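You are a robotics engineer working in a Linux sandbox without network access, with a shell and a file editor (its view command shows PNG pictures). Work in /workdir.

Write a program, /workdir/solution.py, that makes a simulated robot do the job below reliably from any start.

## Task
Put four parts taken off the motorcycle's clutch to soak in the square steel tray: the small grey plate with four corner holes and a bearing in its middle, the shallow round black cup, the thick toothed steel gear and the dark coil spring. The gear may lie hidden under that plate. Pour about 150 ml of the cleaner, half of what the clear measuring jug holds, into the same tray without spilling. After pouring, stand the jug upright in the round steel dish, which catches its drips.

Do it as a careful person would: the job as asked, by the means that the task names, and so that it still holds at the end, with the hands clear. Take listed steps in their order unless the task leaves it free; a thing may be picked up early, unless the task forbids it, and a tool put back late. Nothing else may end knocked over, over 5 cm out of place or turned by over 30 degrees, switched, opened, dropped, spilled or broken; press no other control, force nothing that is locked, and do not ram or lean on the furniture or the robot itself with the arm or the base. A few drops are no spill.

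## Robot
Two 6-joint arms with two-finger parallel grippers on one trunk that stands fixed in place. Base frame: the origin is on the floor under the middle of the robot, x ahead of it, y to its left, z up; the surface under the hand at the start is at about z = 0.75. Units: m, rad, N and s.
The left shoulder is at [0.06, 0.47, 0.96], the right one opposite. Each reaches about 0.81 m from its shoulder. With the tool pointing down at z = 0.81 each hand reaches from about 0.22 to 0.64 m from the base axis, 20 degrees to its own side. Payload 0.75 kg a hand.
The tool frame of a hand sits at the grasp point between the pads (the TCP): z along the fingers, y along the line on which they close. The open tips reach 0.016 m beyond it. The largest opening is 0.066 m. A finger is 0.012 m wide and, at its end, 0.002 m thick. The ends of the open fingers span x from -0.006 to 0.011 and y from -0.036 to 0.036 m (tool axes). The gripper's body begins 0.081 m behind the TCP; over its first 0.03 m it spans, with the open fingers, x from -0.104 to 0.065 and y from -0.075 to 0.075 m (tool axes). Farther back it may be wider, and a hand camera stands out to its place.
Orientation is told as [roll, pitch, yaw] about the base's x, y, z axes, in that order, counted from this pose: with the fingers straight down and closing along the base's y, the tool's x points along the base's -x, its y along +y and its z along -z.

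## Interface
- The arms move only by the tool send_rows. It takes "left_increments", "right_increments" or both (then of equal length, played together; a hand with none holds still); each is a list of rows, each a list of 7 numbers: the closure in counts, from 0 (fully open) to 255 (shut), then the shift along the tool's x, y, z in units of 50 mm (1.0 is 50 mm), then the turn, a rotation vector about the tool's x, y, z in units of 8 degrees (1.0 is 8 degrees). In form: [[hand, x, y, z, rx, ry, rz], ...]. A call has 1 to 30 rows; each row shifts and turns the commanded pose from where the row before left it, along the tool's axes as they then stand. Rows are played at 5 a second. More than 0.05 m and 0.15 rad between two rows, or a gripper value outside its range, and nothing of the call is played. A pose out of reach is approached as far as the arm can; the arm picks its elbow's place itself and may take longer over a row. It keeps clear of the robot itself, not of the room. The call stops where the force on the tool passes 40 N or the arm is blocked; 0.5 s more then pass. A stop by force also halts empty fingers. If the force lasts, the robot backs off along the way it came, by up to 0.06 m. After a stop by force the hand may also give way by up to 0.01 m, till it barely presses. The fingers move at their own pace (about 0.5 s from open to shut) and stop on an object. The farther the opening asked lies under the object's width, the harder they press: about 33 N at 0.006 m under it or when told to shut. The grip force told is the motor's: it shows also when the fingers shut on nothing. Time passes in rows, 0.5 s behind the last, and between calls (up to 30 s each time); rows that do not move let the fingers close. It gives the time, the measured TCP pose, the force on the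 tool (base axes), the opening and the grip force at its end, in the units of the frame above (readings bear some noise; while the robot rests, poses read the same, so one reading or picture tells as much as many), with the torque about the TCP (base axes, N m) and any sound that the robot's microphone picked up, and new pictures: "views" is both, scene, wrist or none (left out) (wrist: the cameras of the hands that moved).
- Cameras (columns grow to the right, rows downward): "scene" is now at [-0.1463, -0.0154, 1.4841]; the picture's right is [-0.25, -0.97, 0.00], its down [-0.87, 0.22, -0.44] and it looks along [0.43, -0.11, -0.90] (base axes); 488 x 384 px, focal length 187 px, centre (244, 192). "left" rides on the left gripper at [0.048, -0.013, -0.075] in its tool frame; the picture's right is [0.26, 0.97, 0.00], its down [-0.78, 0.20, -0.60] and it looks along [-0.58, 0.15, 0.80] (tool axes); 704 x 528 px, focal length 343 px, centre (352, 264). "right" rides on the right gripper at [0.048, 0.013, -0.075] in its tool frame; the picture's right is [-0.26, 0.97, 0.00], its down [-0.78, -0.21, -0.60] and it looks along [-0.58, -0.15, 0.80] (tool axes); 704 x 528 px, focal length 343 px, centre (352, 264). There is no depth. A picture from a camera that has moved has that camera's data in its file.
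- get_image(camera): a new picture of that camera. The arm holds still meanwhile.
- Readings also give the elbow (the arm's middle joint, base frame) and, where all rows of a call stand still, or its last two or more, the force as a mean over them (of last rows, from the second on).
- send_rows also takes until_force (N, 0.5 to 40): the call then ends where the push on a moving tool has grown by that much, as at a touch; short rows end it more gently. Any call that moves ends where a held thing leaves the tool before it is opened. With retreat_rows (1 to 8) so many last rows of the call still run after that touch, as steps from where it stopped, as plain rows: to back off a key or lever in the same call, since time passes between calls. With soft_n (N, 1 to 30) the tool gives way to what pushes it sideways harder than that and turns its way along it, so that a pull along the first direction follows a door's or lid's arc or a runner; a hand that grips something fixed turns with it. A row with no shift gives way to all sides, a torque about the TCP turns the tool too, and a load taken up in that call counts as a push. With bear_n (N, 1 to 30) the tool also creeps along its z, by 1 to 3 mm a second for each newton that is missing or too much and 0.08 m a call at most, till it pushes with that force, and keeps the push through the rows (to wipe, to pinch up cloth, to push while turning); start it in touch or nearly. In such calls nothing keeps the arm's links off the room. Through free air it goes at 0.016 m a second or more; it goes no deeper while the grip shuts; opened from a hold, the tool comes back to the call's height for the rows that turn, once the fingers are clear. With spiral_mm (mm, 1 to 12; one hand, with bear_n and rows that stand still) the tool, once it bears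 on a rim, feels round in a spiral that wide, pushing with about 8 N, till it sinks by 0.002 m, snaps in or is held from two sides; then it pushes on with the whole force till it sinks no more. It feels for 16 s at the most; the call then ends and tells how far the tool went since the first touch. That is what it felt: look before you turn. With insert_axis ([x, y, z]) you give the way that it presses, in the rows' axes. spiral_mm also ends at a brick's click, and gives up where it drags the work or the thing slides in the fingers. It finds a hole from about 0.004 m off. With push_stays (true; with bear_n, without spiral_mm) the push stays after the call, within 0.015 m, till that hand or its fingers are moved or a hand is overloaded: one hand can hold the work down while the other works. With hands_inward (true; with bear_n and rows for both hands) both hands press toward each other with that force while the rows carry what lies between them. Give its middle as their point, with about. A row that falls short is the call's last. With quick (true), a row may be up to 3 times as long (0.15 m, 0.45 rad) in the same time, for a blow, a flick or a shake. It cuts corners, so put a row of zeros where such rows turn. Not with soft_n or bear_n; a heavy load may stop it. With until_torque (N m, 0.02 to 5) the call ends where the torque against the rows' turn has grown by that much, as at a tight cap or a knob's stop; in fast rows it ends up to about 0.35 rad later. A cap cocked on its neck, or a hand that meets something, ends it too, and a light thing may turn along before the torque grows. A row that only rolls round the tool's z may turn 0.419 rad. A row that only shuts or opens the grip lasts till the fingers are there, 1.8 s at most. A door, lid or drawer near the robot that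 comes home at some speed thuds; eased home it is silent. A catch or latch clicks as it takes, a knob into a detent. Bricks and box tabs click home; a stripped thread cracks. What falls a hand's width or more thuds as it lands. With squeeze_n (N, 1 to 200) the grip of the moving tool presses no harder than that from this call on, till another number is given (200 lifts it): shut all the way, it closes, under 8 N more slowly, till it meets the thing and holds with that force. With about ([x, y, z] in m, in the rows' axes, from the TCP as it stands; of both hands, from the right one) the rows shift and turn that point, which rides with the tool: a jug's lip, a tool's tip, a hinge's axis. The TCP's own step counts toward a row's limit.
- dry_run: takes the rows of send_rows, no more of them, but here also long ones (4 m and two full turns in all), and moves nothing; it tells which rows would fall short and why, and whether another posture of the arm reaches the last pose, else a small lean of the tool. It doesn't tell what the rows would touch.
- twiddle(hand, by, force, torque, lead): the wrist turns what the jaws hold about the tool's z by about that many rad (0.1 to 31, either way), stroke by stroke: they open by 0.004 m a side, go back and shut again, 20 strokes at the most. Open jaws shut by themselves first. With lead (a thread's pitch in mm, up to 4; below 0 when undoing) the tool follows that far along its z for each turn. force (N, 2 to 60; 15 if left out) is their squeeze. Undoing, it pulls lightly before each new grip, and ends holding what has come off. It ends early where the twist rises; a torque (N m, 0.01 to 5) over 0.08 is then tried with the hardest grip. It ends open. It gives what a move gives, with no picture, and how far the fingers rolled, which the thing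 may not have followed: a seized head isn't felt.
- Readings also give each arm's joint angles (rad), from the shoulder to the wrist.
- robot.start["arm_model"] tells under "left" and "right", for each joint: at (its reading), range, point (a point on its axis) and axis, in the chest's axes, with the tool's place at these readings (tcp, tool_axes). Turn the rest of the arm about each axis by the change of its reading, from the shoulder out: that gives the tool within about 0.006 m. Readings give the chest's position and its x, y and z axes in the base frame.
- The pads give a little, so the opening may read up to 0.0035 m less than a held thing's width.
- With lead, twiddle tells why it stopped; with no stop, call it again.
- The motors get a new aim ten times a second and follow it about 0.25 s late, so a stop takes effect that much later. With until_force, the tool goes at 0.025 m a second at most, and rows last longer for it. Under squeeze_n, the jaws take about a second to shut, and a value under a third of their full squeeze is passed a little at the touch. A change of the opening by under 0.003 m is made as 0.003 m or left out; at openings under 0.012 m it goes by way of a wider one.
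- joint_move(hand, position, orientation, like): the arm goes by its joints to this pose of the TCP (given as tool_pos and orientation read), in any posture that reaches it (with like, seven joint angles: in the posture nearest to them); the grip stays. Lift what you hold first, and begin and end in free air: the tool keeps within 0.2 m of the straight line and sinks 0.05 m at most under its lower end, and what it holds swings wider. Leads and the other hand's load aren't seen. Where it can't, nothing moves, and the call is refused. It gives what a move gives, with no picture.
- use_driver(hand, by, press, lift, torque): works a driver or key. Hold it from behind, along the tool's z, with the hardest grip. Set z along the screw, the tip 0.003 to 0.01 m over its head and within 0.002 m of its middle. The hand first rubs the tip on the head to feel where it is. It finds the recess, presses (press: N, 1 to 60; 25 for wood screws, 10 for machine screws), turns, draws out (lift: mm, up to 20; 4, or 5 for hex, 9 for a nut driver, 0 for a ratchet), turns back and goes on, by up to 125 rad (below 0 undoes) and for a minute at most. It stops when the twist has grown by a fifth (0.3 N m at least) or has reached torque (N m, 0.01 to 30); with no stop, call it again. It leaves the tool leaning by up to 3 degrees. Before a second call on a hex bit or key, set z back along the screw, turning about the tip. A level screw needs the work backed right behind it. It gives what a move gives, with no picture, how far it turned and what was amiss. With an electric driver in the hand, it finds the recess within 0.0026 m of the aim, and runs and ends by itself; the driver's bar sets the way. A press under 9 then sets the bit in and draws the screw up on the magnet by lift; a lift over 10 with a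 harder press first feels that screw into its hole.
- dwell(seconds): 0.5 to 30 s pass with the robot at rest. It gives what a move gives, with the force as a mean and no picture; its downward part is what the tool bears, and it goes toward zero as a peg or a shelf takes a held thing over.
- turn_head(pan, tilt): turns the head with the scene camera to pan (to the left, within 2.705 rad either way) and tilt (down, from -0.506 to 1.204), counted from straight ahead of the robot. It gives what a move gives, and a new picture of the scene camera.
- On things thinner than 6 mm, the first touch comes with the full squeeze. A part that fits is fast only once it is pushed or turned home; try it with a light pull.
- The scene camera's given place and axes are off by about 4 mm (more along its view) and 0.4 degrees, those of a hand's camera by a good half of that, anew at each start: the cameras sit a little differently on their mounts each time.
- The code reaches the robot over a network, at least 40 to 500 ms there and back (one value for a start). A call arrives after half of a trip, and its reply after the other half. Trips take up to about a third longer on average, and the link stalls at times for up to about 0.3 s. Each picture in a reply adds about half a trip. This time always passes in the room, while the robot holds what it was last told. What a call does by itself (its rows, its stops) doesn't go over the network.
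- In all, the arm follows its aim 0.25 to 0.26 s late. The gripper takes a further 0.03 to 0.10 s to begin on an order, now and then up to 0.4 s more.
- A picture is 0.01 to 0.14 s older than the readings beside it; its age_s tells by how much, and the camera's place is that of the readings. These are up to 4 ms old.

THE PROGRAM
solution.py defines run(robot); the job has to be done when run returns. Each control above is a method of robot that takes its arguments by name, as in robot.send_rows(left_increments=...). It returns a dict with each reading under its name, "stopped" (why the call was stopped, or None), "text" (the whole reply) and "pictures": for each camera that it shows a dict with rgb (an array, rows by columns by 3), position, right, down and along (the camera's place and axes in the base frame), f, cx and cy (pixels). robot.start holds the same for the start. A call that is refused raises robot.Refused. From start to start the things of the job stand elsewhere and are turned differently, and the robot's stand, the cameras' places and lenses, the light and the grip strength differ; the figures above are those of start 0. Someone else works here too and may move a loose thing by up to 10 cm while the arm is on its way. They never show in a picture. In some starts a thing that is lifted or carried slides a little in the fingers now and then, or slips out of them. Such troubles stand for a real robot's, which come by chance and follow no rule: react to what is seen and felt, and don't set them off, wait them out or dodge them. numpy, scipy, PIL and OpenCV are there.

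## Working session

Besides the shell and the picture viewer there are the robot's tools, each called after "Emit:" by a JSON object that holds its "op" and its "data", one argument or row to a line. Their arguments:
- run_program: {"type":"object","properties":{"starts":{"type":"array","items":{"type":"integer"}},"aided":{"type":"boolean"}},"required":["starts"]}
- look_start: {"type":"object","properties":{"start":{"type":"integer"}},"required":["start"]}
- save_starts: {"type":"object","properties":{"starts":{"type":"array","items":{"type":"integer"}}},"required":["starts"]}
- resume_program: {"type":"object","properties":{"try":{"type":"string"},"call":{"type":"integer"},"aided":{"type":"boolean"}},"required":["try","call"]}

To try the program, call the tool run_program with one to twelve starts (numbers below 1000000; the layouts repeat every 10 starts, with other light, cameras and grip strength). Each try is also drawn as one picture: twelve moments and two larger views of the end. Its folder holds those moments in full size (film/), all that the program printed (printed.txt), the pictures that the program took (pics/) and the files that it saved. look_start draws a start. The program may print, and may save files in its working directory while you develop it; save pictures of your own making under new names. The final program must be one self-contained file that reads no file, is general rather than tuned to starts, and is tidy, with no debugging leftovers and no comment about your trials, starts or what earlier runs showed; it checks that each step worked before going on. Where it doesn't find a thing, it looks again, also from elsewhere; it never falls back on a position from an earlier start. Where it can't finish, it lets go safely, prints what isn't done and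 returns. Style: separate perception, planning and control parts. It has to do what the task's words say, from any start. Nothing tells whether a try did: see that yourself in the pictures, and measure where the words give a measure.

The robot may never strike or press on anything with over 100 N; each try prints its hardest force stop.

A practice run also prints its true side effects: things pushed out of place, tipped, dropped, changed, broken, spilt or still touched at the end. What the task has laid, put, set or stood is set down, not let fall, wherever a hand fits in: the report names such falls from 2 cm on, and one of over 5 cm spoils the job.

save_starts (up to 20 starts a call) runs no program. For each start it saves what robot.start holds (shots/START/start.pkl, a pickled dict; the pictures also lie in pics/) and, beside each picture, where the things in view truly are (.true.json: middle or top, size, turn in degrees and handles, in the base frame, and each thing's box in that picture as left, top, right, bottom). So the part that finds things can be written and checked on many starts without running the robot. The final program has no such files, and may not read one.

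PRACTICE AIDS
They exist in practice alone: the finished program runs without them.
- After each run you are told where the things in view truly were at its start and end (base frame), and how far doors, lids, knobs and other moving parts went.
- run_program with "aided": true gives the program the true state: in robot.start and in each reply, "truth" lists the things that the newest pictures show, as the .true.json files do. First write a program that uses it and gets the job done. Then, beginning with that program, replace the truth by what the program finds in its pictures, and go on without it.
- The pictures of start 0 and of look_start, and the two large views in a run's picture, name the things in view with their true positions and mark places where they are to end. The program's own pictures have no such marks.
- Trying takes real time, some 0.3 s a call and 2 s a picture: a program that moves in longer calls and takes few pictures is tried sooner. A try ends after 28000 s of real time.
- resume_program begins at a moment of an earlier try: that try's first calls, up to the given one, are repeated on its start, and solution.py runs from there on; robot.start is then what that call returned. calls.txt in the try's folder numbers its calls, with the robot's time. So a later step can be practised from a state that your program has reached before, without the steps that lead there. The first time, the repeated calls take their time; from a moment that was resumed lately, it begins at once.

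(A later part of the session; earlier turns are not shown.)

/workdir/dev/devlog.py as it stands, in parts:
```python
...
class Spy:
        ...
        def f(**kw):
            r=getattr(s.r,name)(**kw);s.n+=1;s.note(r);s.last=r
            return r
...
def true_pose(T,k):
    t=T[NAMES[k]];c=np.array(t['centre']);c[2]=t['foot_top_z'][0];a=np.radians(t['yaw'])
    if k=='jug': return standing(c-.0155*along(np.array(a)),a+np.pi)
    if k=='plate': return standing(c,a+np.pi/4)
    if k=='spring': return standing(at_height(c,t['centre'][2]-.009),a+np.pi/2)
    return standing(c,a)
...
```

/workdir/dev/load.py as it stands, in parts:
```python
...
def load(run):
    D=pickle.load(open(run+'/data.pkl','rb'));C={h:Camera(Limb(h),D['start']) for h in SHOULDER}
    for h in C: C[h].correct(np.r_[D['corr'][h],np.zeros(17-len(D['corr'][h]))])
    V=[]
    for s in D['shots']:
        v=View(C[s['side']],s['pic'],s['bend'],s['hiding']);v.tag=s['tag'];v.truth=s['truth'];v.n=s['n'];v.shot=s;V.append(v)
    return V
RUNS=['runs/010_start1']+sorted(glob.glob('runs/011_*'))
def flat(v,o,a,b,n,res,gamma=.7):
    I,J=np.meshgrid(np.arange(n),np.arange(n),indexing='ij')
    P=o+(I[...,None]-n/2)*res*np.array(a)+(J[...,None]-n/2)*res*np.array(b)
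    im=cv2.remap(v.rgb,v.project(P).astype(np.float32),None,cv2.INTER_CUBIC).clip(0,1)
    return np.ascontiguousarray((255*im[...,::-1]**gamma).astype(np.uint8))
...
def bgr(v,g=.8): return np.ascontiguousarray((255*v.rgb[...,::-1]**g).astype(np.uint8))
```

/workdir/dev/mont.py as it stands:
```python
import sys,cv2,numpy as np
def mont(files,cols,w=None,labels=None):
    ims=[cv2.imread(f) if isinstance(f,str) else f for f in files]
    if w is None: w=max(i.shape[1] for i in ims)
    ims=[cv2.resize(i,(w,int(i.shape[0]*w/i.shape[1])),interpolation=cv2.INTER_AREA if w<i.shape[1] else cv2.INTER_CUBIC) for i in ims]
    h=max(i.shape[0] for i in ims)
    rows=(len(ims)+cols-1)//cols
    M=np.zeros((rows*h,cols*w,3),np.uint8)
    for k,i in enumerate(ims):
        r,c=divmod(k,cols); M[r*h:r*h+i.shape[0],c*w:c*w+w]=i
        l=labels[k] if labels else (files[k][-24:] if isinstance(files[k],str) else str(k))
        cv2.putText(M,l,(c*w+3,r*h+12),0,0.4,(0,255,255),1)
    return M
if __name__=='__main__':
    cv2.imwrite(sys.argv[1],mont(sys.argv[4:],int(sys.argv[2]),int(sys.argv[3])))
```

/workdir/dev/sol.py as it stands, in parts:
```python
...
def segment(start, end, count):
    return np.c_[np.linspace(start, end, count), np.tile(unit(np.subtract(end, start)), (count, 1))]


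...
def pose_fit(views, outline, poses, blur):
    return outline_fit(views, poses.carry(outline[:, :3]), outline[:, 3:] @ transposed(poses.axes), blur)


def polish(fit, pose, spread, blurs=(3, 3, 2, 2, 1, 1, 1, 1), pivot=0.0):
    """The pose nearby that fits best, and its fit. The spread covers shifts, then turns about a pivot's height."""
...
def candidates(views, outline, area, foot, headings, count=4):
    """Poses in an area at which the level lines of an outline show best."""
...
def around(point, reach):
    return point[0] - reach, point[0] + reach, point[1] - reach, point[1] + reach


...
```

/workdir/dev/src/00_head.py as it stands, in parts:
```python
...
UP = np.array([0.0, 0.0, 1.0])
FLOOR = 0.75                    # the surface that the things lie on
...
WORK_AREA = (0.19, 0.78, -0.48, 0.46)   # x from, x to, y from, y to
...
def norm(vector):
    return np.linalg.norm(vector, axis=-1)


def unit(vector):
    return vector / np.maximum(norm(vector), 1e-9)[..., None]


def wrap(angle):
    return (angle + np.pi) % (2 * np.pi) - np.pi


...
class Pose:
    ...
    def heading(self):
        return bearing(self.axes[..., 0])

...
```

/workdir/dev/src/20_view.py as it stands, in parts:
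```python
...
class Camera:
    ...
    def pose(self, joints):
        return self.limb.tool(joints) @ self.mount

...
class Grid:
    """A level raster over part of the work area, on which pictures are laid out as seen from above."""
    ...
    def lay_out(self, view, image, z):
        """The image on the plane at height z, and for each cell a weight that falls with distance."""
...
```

```bash
cd /workdir; cat dev/src/60_arm.py; cat dev/x1.py dev/devlog.py dev/load.py dev/vol.py
```

```text
# ======================================================================================
# Control: one arm
# ======================================================================================

PARKED = {1: np.array([0.35, -0.3, 1.75, 0.0, 1.5, 0.0]),         # for each side that the wrist bends to
          -1: np.array([0.35, -0.3, 2.3, 0.0, -0.4, 0.0])}
ROW_SHIFT, ROW_TURN, ROWS_A_CALL = 0.05, np.radians(8), 30      # units of a row, and the longest call
FAST, STEADY, SLOW = 1.0, 0.4, 0.12                             # paces, as shares of the longest row


class Stopped(Exception):
    """A move ended early."""


class Dropped(Stopped):
    """What the hand held has left it."""


def grip_counts(opening):
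    return int(np.clip(round((FULL_OPENING - opening) / 0.00026), 0, 255))


class Arm:
    """Moves one arm along joint paths, making up for the friction in its joints."""

    STILL = np.array([0.6, 0.6, 1.0, 2.5, 2.0, 3.0]) * 1e-3     # joint errors too small to act on

    def __init__(self, robot, side, world):
        self.robot, self.side, self.world = robot, side, world
        self.limb, self.told = world.limbs[side], Limb(side)    # as calibrated, and as the robot takes it to be
        self.camera = Camera(self.limb, robot.start)
        self.grip = 0
        self.extra_lag = {1: np.zeros(6), -1: np.zeros(6)}      # learned, for each way a joint can move
        self._take(robot.start)
        self._aim_at_reading()

    @property
    def joints(self):
        return self.limb.posture

    @property
    def tool(self):
        return self.limb.tool(self.joints)

    def _take(self, reply):
        self.reply = reply
        self.limb.posture = read_joints(reply, self.side)
        self.width = reply[self.side + '_width']

    def _aim_at_reading(self):
        self.aim, self.aim_pose = self.joints, read_tool(self.reply, self.side)

    def _usual_lag(self, joints, way):
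        """By how much each joint rests off its aim after moving this way."""
        reach = norm((self.told.links(joints)[1] - SHOULDER[self.side])[:2])
        if way > 0:
            return np.array([-3, -10 + 30 * reach, -2, -7, -4, -4]) * 1e-3
        return np.array([3, 14 + 62 * reach, 14, 6, 5, 5]) * 1e-3

    def _aims_for(self, path):
        """Joint aims that make the arm run along the path, and the way each joint moves last."""
        aims, reached, ways = [self.aim], self.joints, np.zeros(6)
        for goal in path:
            aim = aims[-1]
            for way in (1, -1):
                moving = way * (goal - reached) > self.STILL
                aim = np.where(moving, goal - self._usual_lag(goal, way) - self.extra_lag[way], aim)
                reached, ways = np.where(moving, goal, reached), np.where(moving, way, ways)
            aims.append(np.clip(aim, JOINT_LOW + 0.005, JOINT_HIGH - 0.005))
        return np.array(aims), ways

    def _paced(self, aims, pace):
        """The aims spaced out as rows, in runs of one call each that start and end gently."""
        poses = self.told.tool(aims)
        turns = norm(rotation_vector(transposed(poses.axes[:-1]) @ poses.axes[1:]))
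        steps = np.max([norm(np.diff(poses.point, axis=0)) / 0.045, turns / 0.135, np.abs(np.diff(aims, axis=0)).max(1) / 0.25], 0)
        way = np.r_[0, np.cumsum(steps + 1e-9)]
        rows = int(np.ceil(way[-1] / pace * 1.3)) + 1
        calls = int(np.ceil(rows / ROWS_A_CALL))
        rows = int(np.ceil(rows / calls))
        speed = np.minimum(1, np.minimum(np.arange(rows) + 0.5, rows - 0.5 - np.arange(rows)) / (0.2 * rows))
        for call in range(calls):
            marks = (call + np.cumsum(speed) / speed.sum()) * way[-1] / calls
            yield np.stack([np.interp(marks, way, joint) for joint in aims.T], 1)

    def _send(self, rows, **options):
        reply = self.robot.send_rows(**{self.side + '_increments': rows}, **options)
        self._take(reply)
        trouble = reply['stopped'] or next((key for key in reply if 'out of reach' in key), None)
        if trouble:
            self._aim_at_reading()
            raise (Dropped if 'left the tool' in trouble else Stopped)(trouble)

    def follow(self, path, pace=FAST, touching=False):
        """Run along a path. Where the hand may touch something, its lag is not learned from."""
        aims, ways = self._aims_for(np.atleast_2d(path))
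        for run in self._paced(aims, pace):
            rows = []
            for aim in run:
                pose = self.told.tool(aim)
                step = self.aim_pose.inverse() @ pose
                rows.append([self.grip, *(step.point / ROW_SHIFT).tolist(), *(rotation_vector(step.axes) / ROW_TURN).tolist()])
                self.aim, self.aim_pose = aim, pose
            self._send(rows)
        if not touching:
            for way in (1, -1):
                lag = self.joints - self.aim - self._usual_lag(self.joints, way)
                self.extra_lag[way] = np.where(ways == way, np.clip(lag, -0.04, 0.04), self.extra_lag[way])

    def settle(self, joints, tolerance=0.0012):
        """Work off what is left of the error at a posture."""
        for _ in range(4):
            if norm(self.tool.point - self.limb.tool(joints).point) < tolerance:
                break
            self.follow(joints, STEADY)

    def travel(self, goal, pace=FAST, without=()):
        """Go to a posture through free air."""
        if bend_of(goal) != bend_of(self.joints):
            self.rebend(bend_of(goal))
        self.follow(free_path(self.world, self.limb, self.joints, goal, self.width, without), pace)

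    def glide(self, *goals, pace=STEADY, touching=False):
        """Take the tool straight through poses. Gives the posture of the last one."""
        path = tool_line(self.limb, self.joints, *goals)
        if path is None:
            raise Stuck(f'the {self.side} arm cannot reach along a straight line')
        self.follow(path, pace, touching)
        return path[-1]

    def park(self):
        self.travel(PARKED[bend_of(self.joints)])

    def rebend(self, bend):
        """Bend the wrist to its other side, high above everything."""
        self.travel(PARKED[-bend])
        self.jump(PARKED[bend])

    def jump(self, joints):
        """Let the robot move the joints itself; the aim is then known exactly."""
        pose = self.told.tool(joints)
        angles = Rotation.from_matrix(pose.axes @ FINGERS_DOWN).as_euler('xyz')
        reply = self.robot.joint_move(hand=self.side, position=pose.point.tolist(), orientation=angles.tolist(),
                                      like=np.insert(joints, 2, 0).tolist())
        self._take(reply)
        self.aim, self.aim_pose = joints, pose
        if reply['stopped']:
            self._aim_at_reading()
            raise Stopped(reply['stopped'])

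    def set_grip(self, opening, **options):
        self.grip = grip_counts(opening)
        self._send([[self.grip, 0, 0, 0, 0, 0, 0]] * 3, **options)

    def look(self):
        picture = self.robot.get_image(camera=self.side)['pictures'][self.side]
        return View(self.camera, picture, bend_of(self.joints), self.world.other_arm(self.limb))


SURVEY=np.array([[0.57,0.0,1.92,0.06,1.5,0.09],[0.12,0.43,1.31,0.76,1.77,0.75],[0.82,0.26,1.58,0.72,0.57,2.21],[1.24,0.8,0.65,-0.27,1.89,-0.45],[1.11,0.57,1.21,-0.73,1.7,-1.86],[1.46,0.35,1.35,-0.88,1.22,-2.79],[1.26,0.05,1.79,-0.83,0.71,-1.84]])
def ring(c,r,zs):
    a=np.linspace(0,6.28,12,endpoint=False);return np.concatenate([at_height(c,z)+r*along(a) for z in zs])
def run(robot):
    robot=Spy(robot);W=World();A={h:Arm(robot,h,W) for h in SHOULDER};L,R=A['left'],A['right']
    try:
        robot.turn_head(pan=0.,tilt=.9)
        for a in A.values(): a.jump(PARKED);print(a.joints-a.aim)
        V=[];W.tag='survey'
        for a in A.values():
            for q in SURVEY:
                a.travel(q);V.append(a.look());print(a.side,((a.joints-q)*1e3).round(),(a.extra_lag[1]*1e3).round(),(a.extra_lag[-1]*1e3).round())
            a.park()
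        t=time.time();print('support',calibrate([L.camera,R.camera],V),time.time()-t)
        for a in A.values(): c=a.camera.correction;print(np.degrees(c[:6]).round(2),(c[6:9]*1e3).round(1),np.degrees(c[9:]).round(2))
        robot.get_image(camera='scene')
        for k in NAMES:
            if NAMES[k] in robot.truth: W.things[k]=true_pose(robot.truth,k)
        def close(a,k,pts,n,d,e):
            W.tag=k
            for q in viewpoints(W,a.camera,pts,n,d,e):
                a.travel(q);v=a.look();print(k,a.side,(v.pose.point-pts.mean(0)).round(2),'err',((a.tool.point-tool_pose(a.side,q).point)*1e3).round(1))
        T=W.things
        close(L,'plate',ring(T['plate'].point,.06,[.77]),3,(.15,.3),(.8,1.6))
        close(L,'spring',ring(T['spring'].point,.04,[.76]),2,(.15,.3),(.8,1.6))
        close(L,'tray',ring(T['tray'].point,.11,[.79]),2,(.2,.4),(.8,1.6))
        close(L,'jug',ring(T['jug'].point,.065,[.75,.895]),3,(.2,.4),(.25,.7))
        L.park()
        close(R,'jug',ring(T['jug'].point-T['jug'].axes[:,0]*.02,.085,[.78,.895]),3,(.2,.35),(.6,1.6))
        close(R,'dish',ring(T['dish'].point,.09,[.78]),2,(.2,.35),(.8,1.6))
        print(robot.n,R.reply['time_s'])
    finally: dump(robot,A.values())
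import pickle,time
np.set_printoptions(suppress=True,precision=4,linewidth=200)
class Spy:
    def __init__(s,robot): s.r=robot;s.start=robot.start;s.Refused=robot.Refused;s.n=0;s.truth={};s.note(robot.start)
    def note(s,r):
        for t in r.get('truth') or []: s.truth[t['name']]=t
        s.seen=[t['name'] for t in r.get('truth') or []]
    def __getattr__(s,name):
        def f(**kw):
            r=getattr(s.r,name)(**kw);s.n+=1;s.note(r);s.last=r
            return r
        return f
NAMES={'plate':'clutch lifter plate','tray':'steel soaking tray','cup':'oil spinner cup','gear':'primary drive gear','spring':'used clutch spring','jug':'measuring jug','dish':'steel bolt dish'}
def true_pose(T,k):
    t=T[NAMES[k]];c=np.array(t['centre']);c[2]=t['foot_top_z'][0];a=np.radians(t['yaw'])
    if k=='jug': return standing(c-.0155*along(np.array(a)),a+np.pi)
    if k=='plate': return standing(c,a+np.pi/4)
    if k=='spring': return standing(at_height(c,t['centre'][2]-.009),a+np.pi/2)
    return standing(c,a)
SHOTS=[]
_look=Arm.look
def look(s):
    v=_look(s);SHOTS.append(dict(side=s.side,pic=s.robot.last['pictures'][s.side],bend=bend_of(s.joints),hiding=s.world.other_arm(s.limb),truth=dict(s.robot.truth),n=s.robot.n,tag=getattr(s.world,'tag',''),postures={h:l.posture for h,l in s.world.limbs.items()},things=dict((k,(p.point,p.axes)) for k,p in s.world.things.items())));return v
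Arm.look=look
def dump(robot,arms):
    pickle.dump(dict(start=robot.start,shots=SHOTS,corr={a.side:a.camera.correction for a in arms}),open('data.pkl','wb'))
import sys,pickle,glob,time;sys.path.insert(0,'dev')
exec(open('dev/sol.py').read());exec(open('dev/devlog.py').read())
from mont import mont
def load(run):
    D=pickle.load(open(run+'/data.pkl','rb'));C={h:Camera(Limb(h),D['start']) for h in SHOULDER}
    for h in C: C[h].correct(np.r_[D['corr'][h],np.zeros(17-len(D['corr'][h]))])
    V=[]
    for s in D['shots']:
        v=View(C[s['side']],s['pic'],s['bend'],s['hiding']);v.tag=s['tag'];v.truth=s['truth'];v.n=s['n'];v.shot=s;V.append(v)
    return V
RUNS=['runs/010_start1']+sorted(glob.glob('runs/011_*'))
def flat(v,o,a,b,n,res,gamma=.7):
    I,J=np.meshgrid(np.arange(n),np.arange(n),indexing='ij')
    P=o+(I[...,None]-n/2)*res*np.array(a)+(J[...,None]-n/2)*res*np.array(b)
    im=cv2.remap(v.rgb,v.project(P).astype(np.float32),None,cv2.INTER_CUBIC).clip(0,1)
    return np.ascontiguousarray((255*im[...,::-1]**gamma).astype(np.uint8))
def ticks(im,res):
    n=len(im);s=int(round(.01/res))
    for k in range(n//2%s,n,s):
        im[k,n//2%s::s]=(0,0,255) if k==n//2 else (0,255,255);im[k,n//2]=(0,0,255);im[k,:4]=im[-4:,k]=(0,255,255)
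    return im
def bgr(v,g=.8): return np.ascontiguousarray((255*v.rgb[...,::-1]**g).astype(np.uint8))
import numpy as np
def V(t,r0=.0475,r1=.057,zb=.003,H=.145,lip=.069,h=0):
    z=np.linspace(zb,H,600);r=r0+(r1-r0)*z/H
    # height along vertical: z cos t - x sin t < H cos t - lip sin t + h
    x0=(z*np.cos(t)-(H*np.cos(t)-lip*np.sin(t)+h))/np.sin(t)
    c=np.clip(x0/r,-1,1);A=r*r*(np.arccos(c)-c*np.sqrt(1-c*c))
    return np.trapezoid(A,z)*1e6
for d in range(50,76,1): print(d,[round(V(np.radians(d),lip=l)) for l in (.057,.063,.069)])
```

View /workdir/start0/pics/000_scene.png

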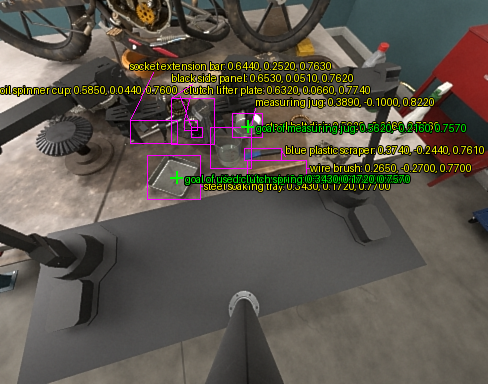

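```bash
cd /workdir; cat dev/mont.py; ls runs; cat > dev/u1.py <<'E'
exec(open('dev/load.py').read())
V=load(RUNS[1])
print([(i,v.tag) for i,v in enumerate(V)])
for k,t in V[-1].truth.items(): print(k,t['centre'],t['size'] if 'size' in t else '',t['yaw'],t['foot_top_z'])
ims=[bgr(v) for v in V if v.tag in('plate','spring','tray')][:6]
cv2.imwrite('out/a.png',np.vstack([np.hstack(ims[:3]),np.hstack(ims[3:6])]))
E
python dev/u1.py
```

```text
import sys,cv2,numpy as np
def mont(files,cols,w=None,labels=None):
    ims=[cv2.imread(f) if isinstance(f,str) else f for f in files]
    if w is None: w=max(i.shape[1] for i in ims)
    ims=[cv2.resize(i,(w,int(i.shape[0]*w/i.shape[1])),interpolation=cv2.INTER_AREA if w<i.shape[1] else cv2.INTER_CUBIC) for i in ims]
    h=max(i.shape[0] for i in ims)
    rows=(len(ims)+cols-1)//cols
    M=np.zeros((rows*h,cols*w,3),np.uint8)
    for k,i in enumerate(ims):
        r,c=divmod(k,cols); M[r*h:r*h+i.shape[0],c*w:c*w+w]=i
        l=labels[k] if labels else (files[k][-24:] if isinstance(files[k],str) else str(k))
        cv2.putText(M,l,(c*w+3,r*h+12),0,0.4,(0,255,255),1)
    return M
if __name__=='__main__':
    cv2.imwrite(sys.argv[1],mont(sys.argv[4:],int(sys.argv[2]),int(sys.argv[3])))
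002_start0
003_start0
004_start0
004_start2
005_start0
005_start2
006_start0
007_start0
008_start0
009_start0
010_start1
011_start0
011_start12
011_start15
011_start2
011_start3
011_start4
011_start5
011_start6
011_start7
011_start8
011_start9
[(0, 'survey'), (1, 'survey'), (2, 'survey'), (3, 'survey'), (4, 'survey'), (5, 'survey'), (6, 'survey'), (7, 'survey'), (8, 'survey'), (9, 'survey'), (10, 'survey'), (11, 'survey'), (12, 'survey'), (13, 'survey'), (14, 'plate'), (15, 'plate'), (16, 'plate'), (17, 'spring'), (18, 'spring'), (19, 'tray'), (20, 'tray'), (21, 'jug'), (22, 'jug'), (23, 'jug'), (24, 'jug'), (25, 'jug'), (26, 'jug'), (27, 'dish'), (28, 'dish')]
clutch lifter plate [0.632, 0.066, 0.774] [0.068, 0.068, 0.012] -112.0 [0.768, 0.78]
steel soaking tray [0.343, 0.172, 0.77] [0.17, 0.17, 0.04] -124.0 [0.75, 0.79]
oil spinner cup [0.585, 0.044, 0.76] [0.056, 0.056, 0.015] -90.0 [0.753, 0.768]
primary drive gear [0.639, 0.079, 0.76] [0.058, 0.057, 0.015] -90.0 [0.753, 0.768]
used clutch spring [0.572, 0.2, 0.759] [0.018, 0.018, 0.034] -90.0 [0.748, 0.77]
measuring jug [0.389, -0.1, 0.822] [0.173, 0.12, 0.145] -90.0 [0.75, 0.895]
steel bolt dish [0.562, -0.216, 0.766] [0.156, 0.152, 0.031] -173.0 [0.75, 0.781]
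wire brush [0.265, -0.27, 0.77] [0.266, 0.03, 0.04] 88.0 [0.75, 0.79]
blue plastic scraper [0.374, -0.244, 0.761] [0.178, 0.032, 0.022] 85.0 [0.75, 0.772]
black side panel [0.653, 0.051, 0.762] [0.231, 0.329, 0.024] -90.0 [0.75, 0.774]
clutch flange bolt [0.683, 0.045, 0.757] [0.012, 0.01, 0.032] 64.0 [0.748, 0.767]
socket extension bar [0.644, 0.252, 0.763] [0.236, 0.087, 0.027] -90.0 [0.748, 0.779]
small washer [0.683, -0.225, 0.751] [0.012, 0.012, 0.002] -90.0 [0.75, 0.752]
low round stool [0.566, 0.553, 0.833] [0.214, 0.214, 0.167] -90.0 [0.75, 0.917]
small nut [0.604, 0.393, 0.752] [0.012, 0.01, 0.005] -80.0 [0.75, 0.755]Traceback (most recent call last):
  File "/workdir/dev/u1.py", line 4, in <module>
    for k,t in V[-1].truth.items(): print(k,t['centre'],t['size'] if 'size' in t else '',t['yaw'],t['foot_top_z'])
                                                                                         ~^^^^^^^
KeyError: 'yaw'
```

```bash
cd /workdir; cat > dev/u1.py <<'E'
exec(open('dev/load.py').read())
V=load(RUNS[1])
for k,t in V[-1].truth.items():
    if 'yaw' not in t or 'spring' in k or 'gear' in k: print(t)
ims=[bgr(v) for v in V if v.tag in('plate','spring','tray')][:6]
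cv2.imwrite('out/a.png',np.vstack([np.hstack(ims[:3]),np.hstack(ims[3:6])]))
E
python dev/u1.py
```

```text
{'name': 'primary drive gear', 'centre': [0.639, 0.079, 0.76], 'size': [0.058, 0.057, 0.015], 'yaw': -90.0, 'tilt': 0, 'foot_top_z': [0.753, 0.768]}
{'name': 'used clutch spring', 'centre': [0.572, 0.2, 0.759], 'size': [0.018, 0.018, 0.034], 'yaw': -90.0, 'tilt': 90, 'foot_top_z': [0.748, 0.77]}
{'name': 'oily grey rag', 'centre': [0.29, -0.55, 0.758], 'corners': [[0.385, -0.562, 0.751], [0.351, -0.473, 0.751], [0.194, -0.531, 0.761], [0.261, -0.656, 0.751]], 'top_z': 0.775, 'own_corners': [[0.351, -0.473, 0.751], [0.385, -0.562, 0.751], [0.261, -0.656, 0.751], [0.201, -0.539, 0.749]], 'lies_open': 0.72}
```

View /workdir/out/a.png

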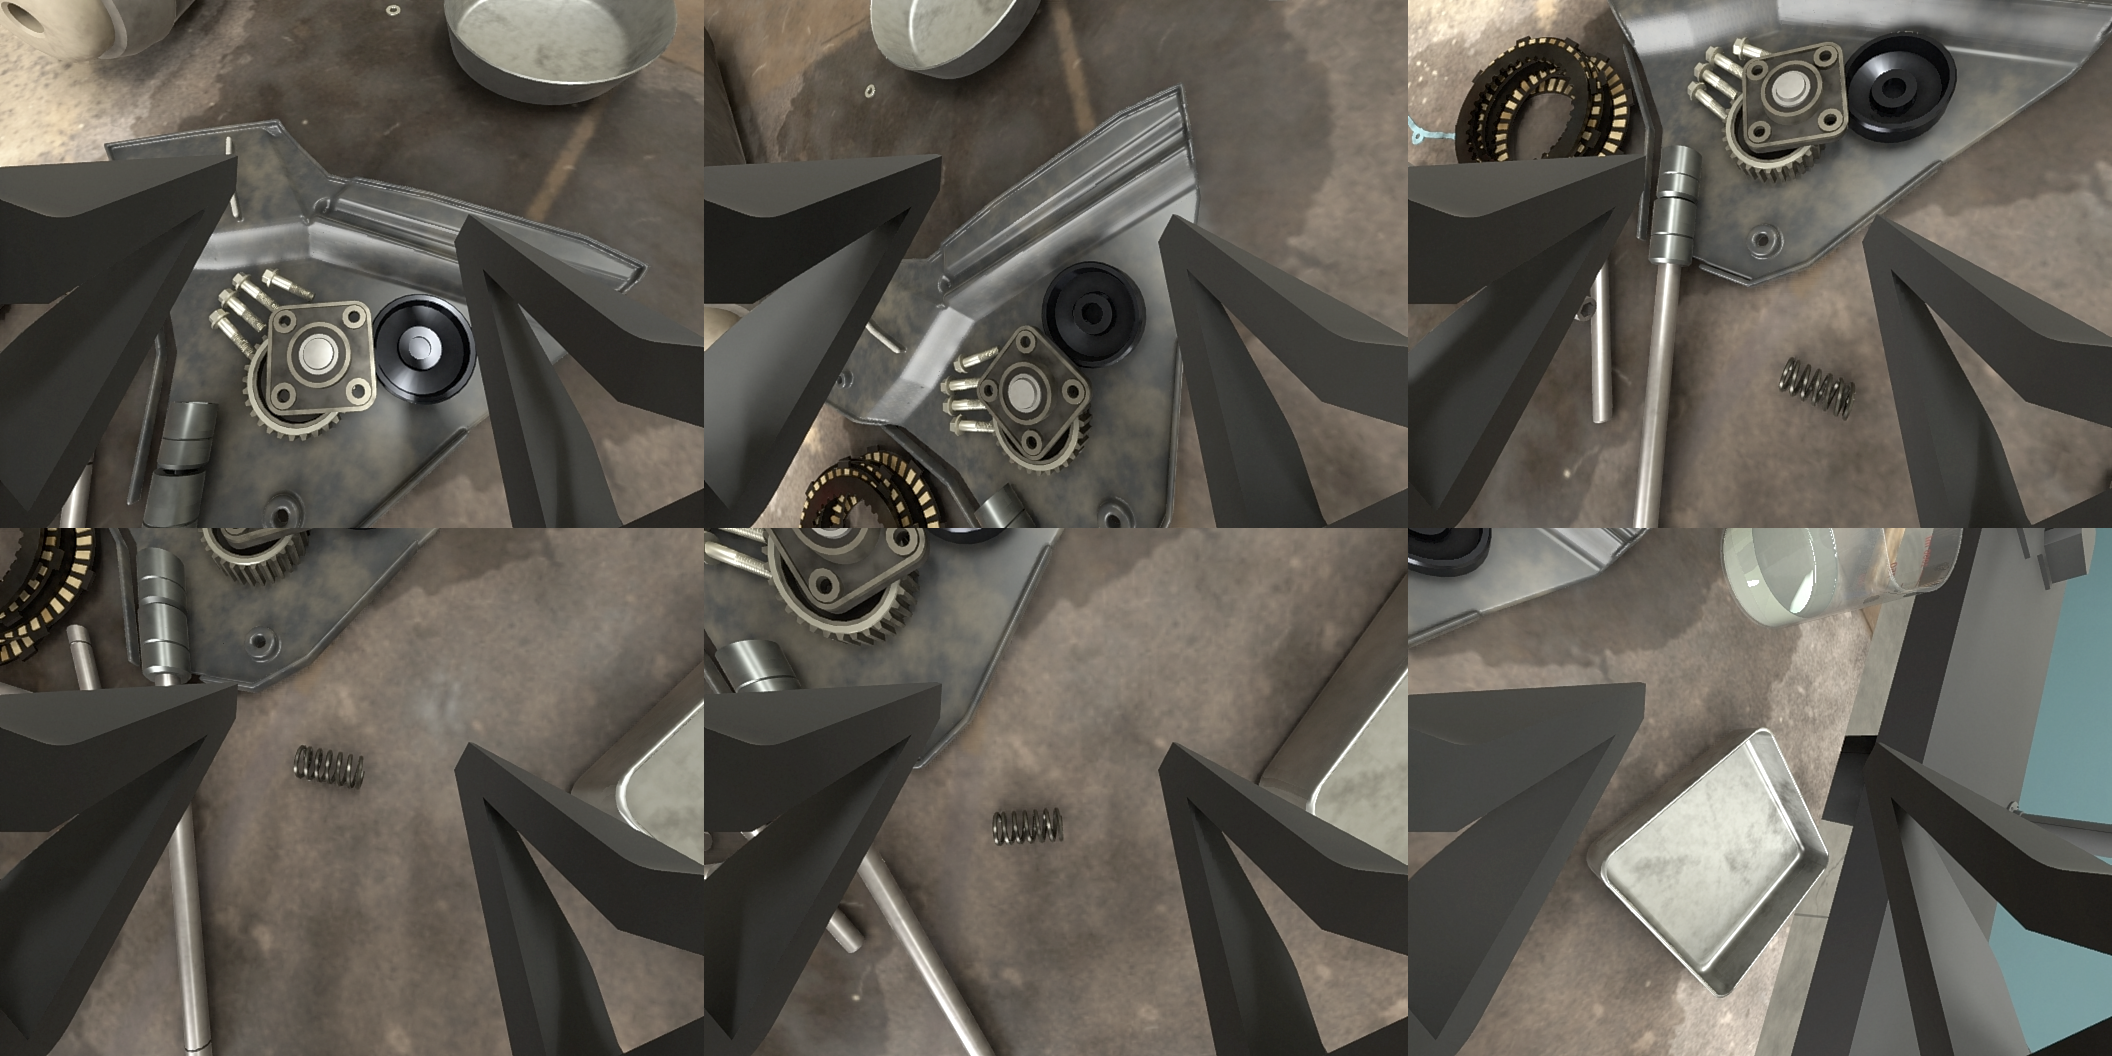

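```bash
cd /workdir; cat > dev/u2.py <<'E'
exec(open('dev/load.py').read())
def spring_outline():
    coils=[segment((x,-0.006,0.013),(x,0.006,0.013),5) for x in np.linspace(-0.0155,0.0155,12)]
    flanks=[segment((-0.015,y,0.009),(0.015,y,0.009),12) for y in (-0.0125,0.0125)]
    ends=[segment((x-0.001,y,0.009),(x+0.001,y,0.009),2) for x in (-0.022,0.022) for y in np.linspace(-0.006,0.006,5)]
    return np.concatenate(coils+flanks+ends)
O=spring_outline()
for run in RUNS:
    V=load(run);T=true_pose(V[-1].truth,'spring');out=run[-7:]
    for S,area in (([v for v in V if v.tag=='survey'],WORK_AREA),([v for v in V if v.tag=='spring'],around(T.point,.13))):
        t=time.time()
        C=candidates(S,O,area,FLOOR,np.arange(12)*np.pi/12,6)
        R=[polish(lambda p,b:pose_fit(S,O,p,b),c,[.002,.002,0,0,0,.1],(3,2,2,2)) for c in C]
        R.sort(key=lambda r:-r[1])
        out+=' | '+' '.join('%.2f(%d)'%(f,norm(p.point-T.point)*1e3) for p,f in R[:3])+' %s %.0f'%(((R[0][0].point-T.point)[:2]*1e3).round(1),np.degrees(wrap(2*(R[0][0].heading()-T.heading()))/2))+' %.1fs'%(time.time()-t)
    print(out)
E
python dev/u2.py
cat > dev/u3.py <<'E'
exec(open('dev/load.py').read())
ims=[]
for run in RUNS[:4]:
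    V=load(run);T=true_pose(V[-1].truth,'jug')
    for v in [v for v in V if v.tag=='jug'][:4]:
        c=T.point+[0,0,.07];d=unit(c-v.pose.point);a=unit(np.cross(d,UP));b=np.cross(d,a)
        ims.append(flat(v,c,b,a,450,.0005,.8))
cv2.imwrite('out/a.png',mont(ims,4))
E
python dev/u3.py
```

```text
_start1 | 0.14(155) 0.13(256) 0.13(457) [  -8.1 -155.4] 25 2.7s | 0.18(119) 0.17(89) 0.16(83) [103.2  59.4] 50 0.2s
_start0 | 0.16(106) 0.15(213) 0.14(163) [ 91.2 -54.4] 16 2.5s | 0.18(115) 0.15(83) 0.14(92) [ 96.  -64.9] 20 0.2s
start12 | 0.16(216) 0.16(153) 0.15(191) [ -51.5 -210.4] 86 2.5s | 0.18(114) 0.17(86) 0.16(100) [101.4 -53.9] 26 0.2s
start15 | 0.18(144) 0.18(209) 0.17(177) [143.7  13.3] -78 2.6s | 0.21(111) 0.14(85) 0.11(86) [ 94.8 -58.6] 20 0.2s
_start2 | 0.16(156) 0.15(215) 0.15(191) [156.1   6.9] -76 2.7s | 0.20(124) 0.16(112) 0.15(102) [105.2 -66.4] 12 0.2s
_start3 | 0.15(207) 0.14(175) 0.14(156) [ -60.8 -198.4] 89 2.7s | 0.18(108) 0.16(127) 0.16(86) [ 91.9 -57.5] 23 0.2s
_start4 | 0.18(112) 0.16(134) 0.16(211) [ 98.6 -54.5] 22 2.6s | 0.18(118) 0.17(133) 0.14(87) [ 99.9 -63.5] 22 0.2s
_start5 | 0.18(210) 0.18(144) 0.17(177) [ -59.6 -202.3] 87 2.7s | 0.20(110) 0.18(130) 0.17(76) [ 94.6 -56.5] 30 0.2s
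_start6 | 0.17(128) 0.17(104) 0.16(179) [100.7 -80.2] 9 2.6s | 0.19(111) 0.15(96) 0.14(99) [ 94.2 -59.5] 15 0.2s
_start7 | 0.19(100) 0.17(132) 0.15(206) [100.2  -6.9] 32 2.6s | 0.22(114) 0.16(131) 0.15(91) [101.6 -53.4] 11 0.2s
_start8 | 0.18(147) 0.17(215) 0.17(132) [147.1   6.4] -80 2.6s | 0.17(117) 0.16(97) 0.16(119) [ 96.2 -67. ] 22 0.2s
_start9 | 0.15(221) 0.13(198) 0.13(582) [ -49.6 -215.5] 86 2.4s | 0.17(127) 0.15(130) 0.14(139) [  68.5 -107.1] 34 0.2s
```

View /workdir/out/a.png

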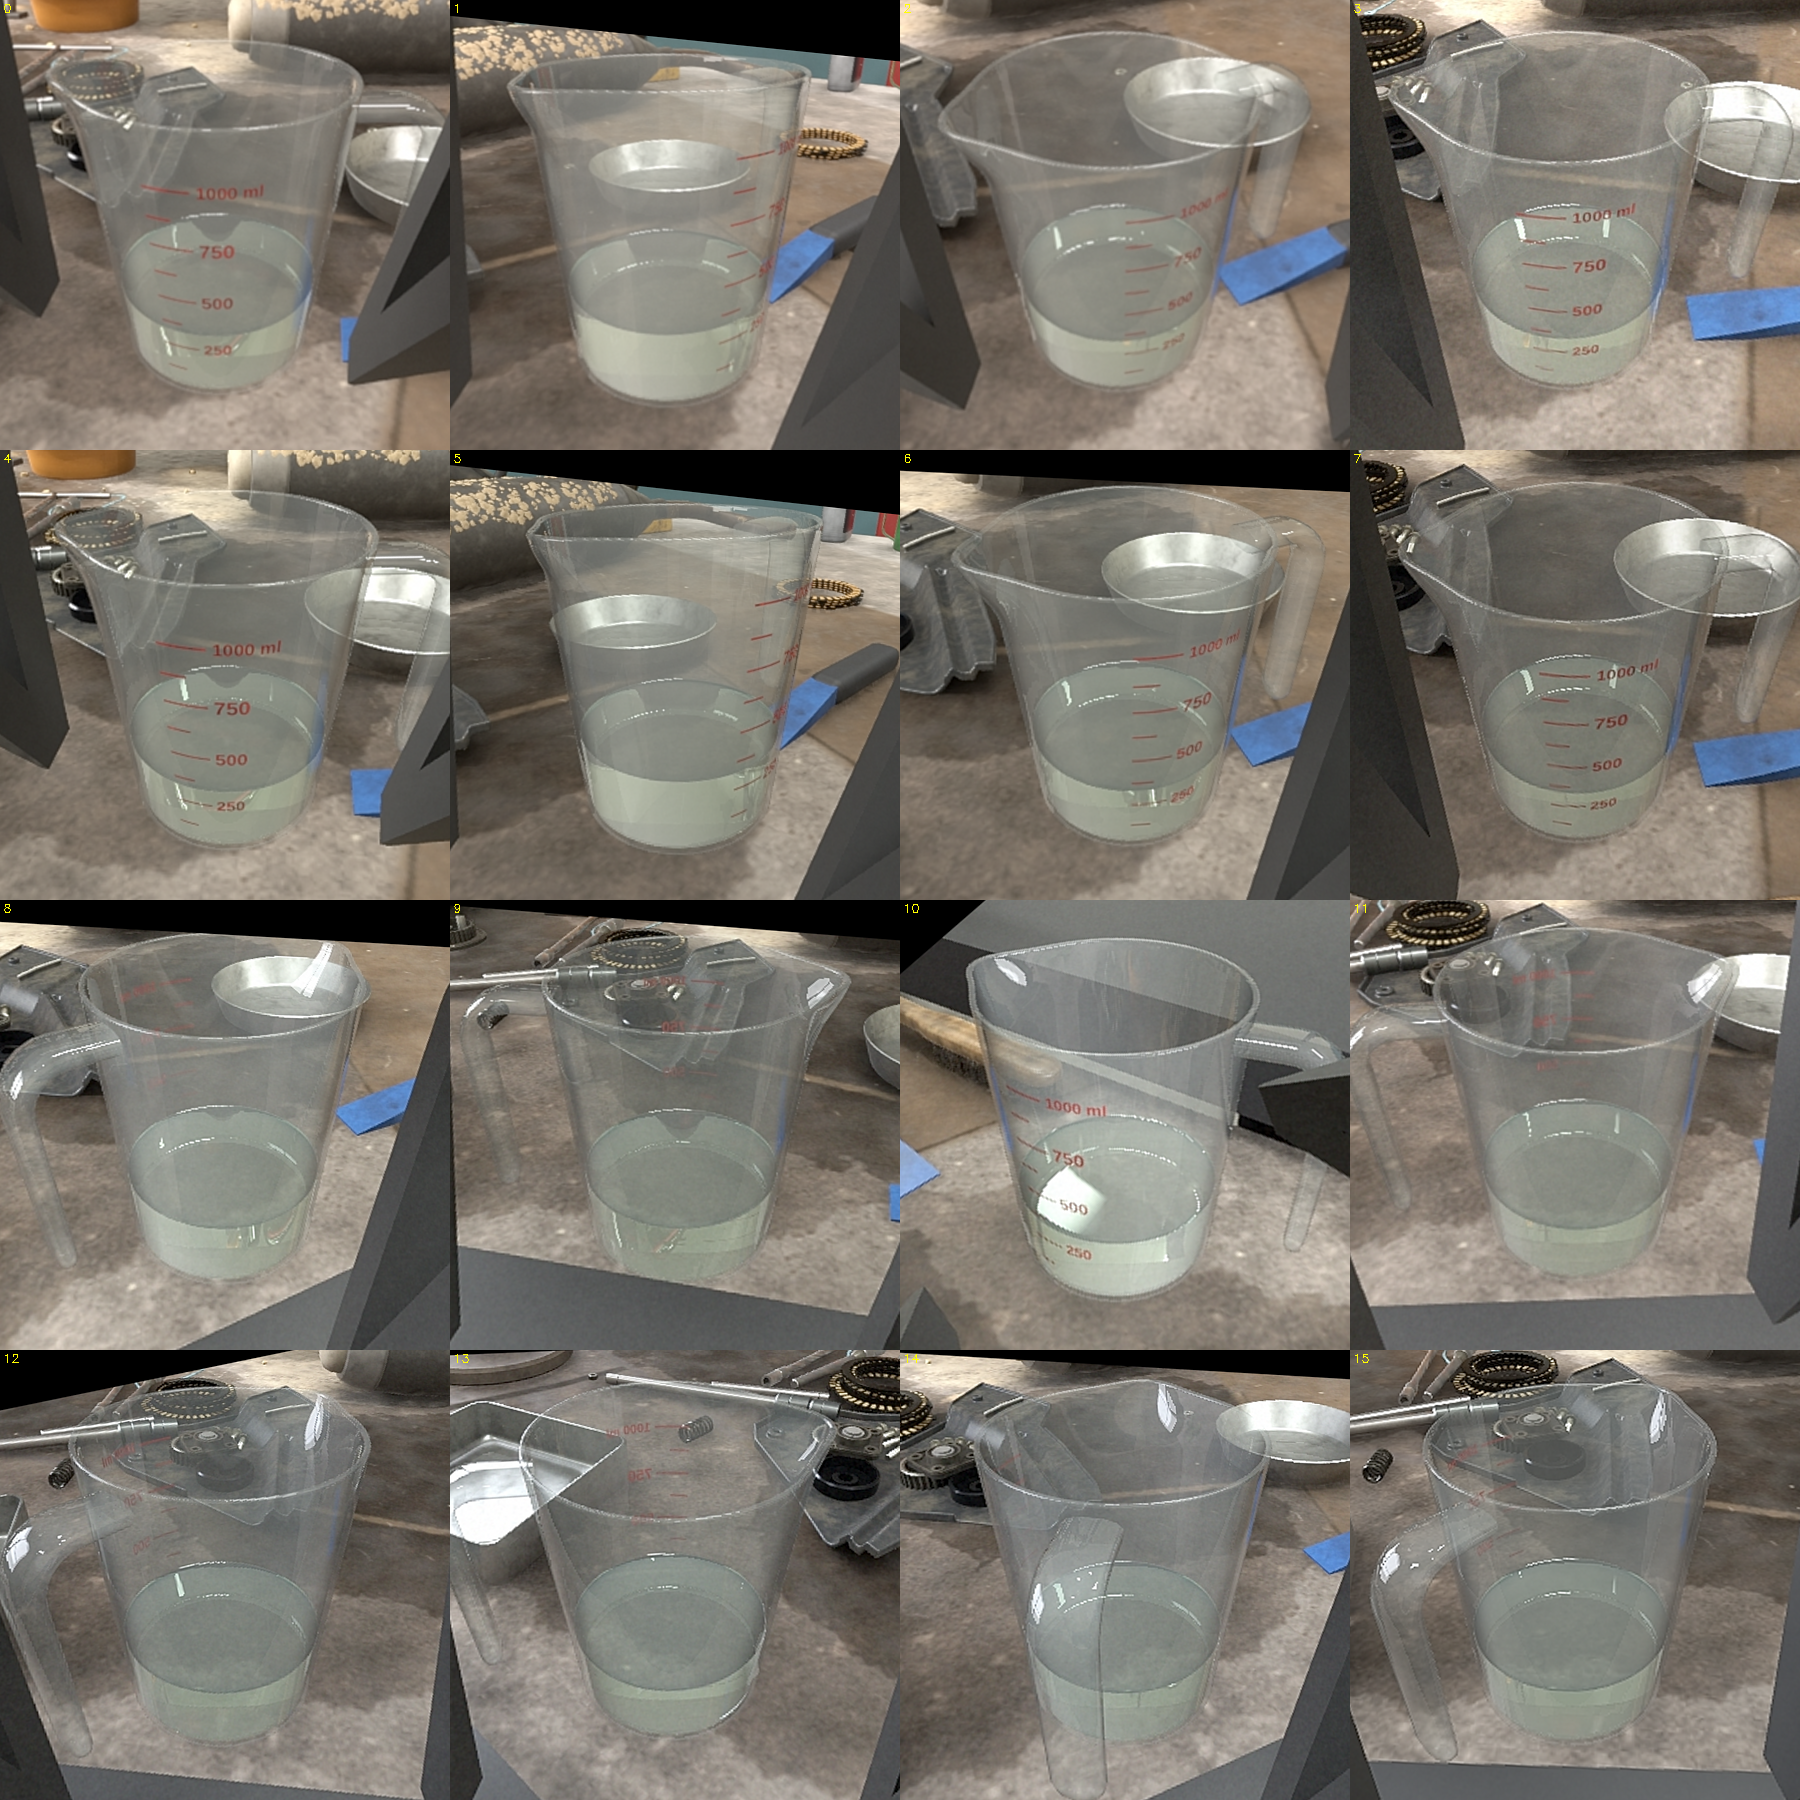

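```bash
cd /workdir; cat > dev/u2.py <<'E'
exec(open('dev/load.py').read())
def stripe_field(grey):
    s=np.log(cv2.GaussianBlur(grey,(0,0),0.6)+0.05)
    a,d=cv2.Sobel(s,-1,1,0,scale=0.125),cv2.Sobel(s,-1,0,1,scale=0.125)
    T=cv2.GaussianBlur(np.dstack([d*d-a*a,-2*a*d,a*a+d*d]),(0,0),1.5)
    return T/(T[...,2:]+0.05**2)
ims=[]
for run in RUNS[:3]:
    V=load(run);T=true_pose(V[-1].truth,'spring')
    for S in ([v for v in V if v.tag=='survey'],[v for v in V if v.tag=='spring']):
        g=Grid(around(T.point+[.03,-.05,0],.16),.001);tot=0;W=0;G=0
        for v in S:
            im,w=g.lay_out(v,v.grey,FLOOR+.01);w=cv2.erode(w,np.ones((7,7),np.uint8))
            tot=tot+stripe_field(im)*w[...,None];W=W+w;G=G+im*w
        F=tot/(W[...,None]+.1);G=G/(W+1e-3)
        ims+=[np.dstack([G*255]*3).astype(np.uint8),np.clip(np.dstack([F[...,2],F[...,0],-F[...,0]])*255,0,255).astype(np.uint8)]
cv2.imwrite('out/a.png',mont(ims,4,400))
E
python dev/u2.py
```

```text
(no output)
```

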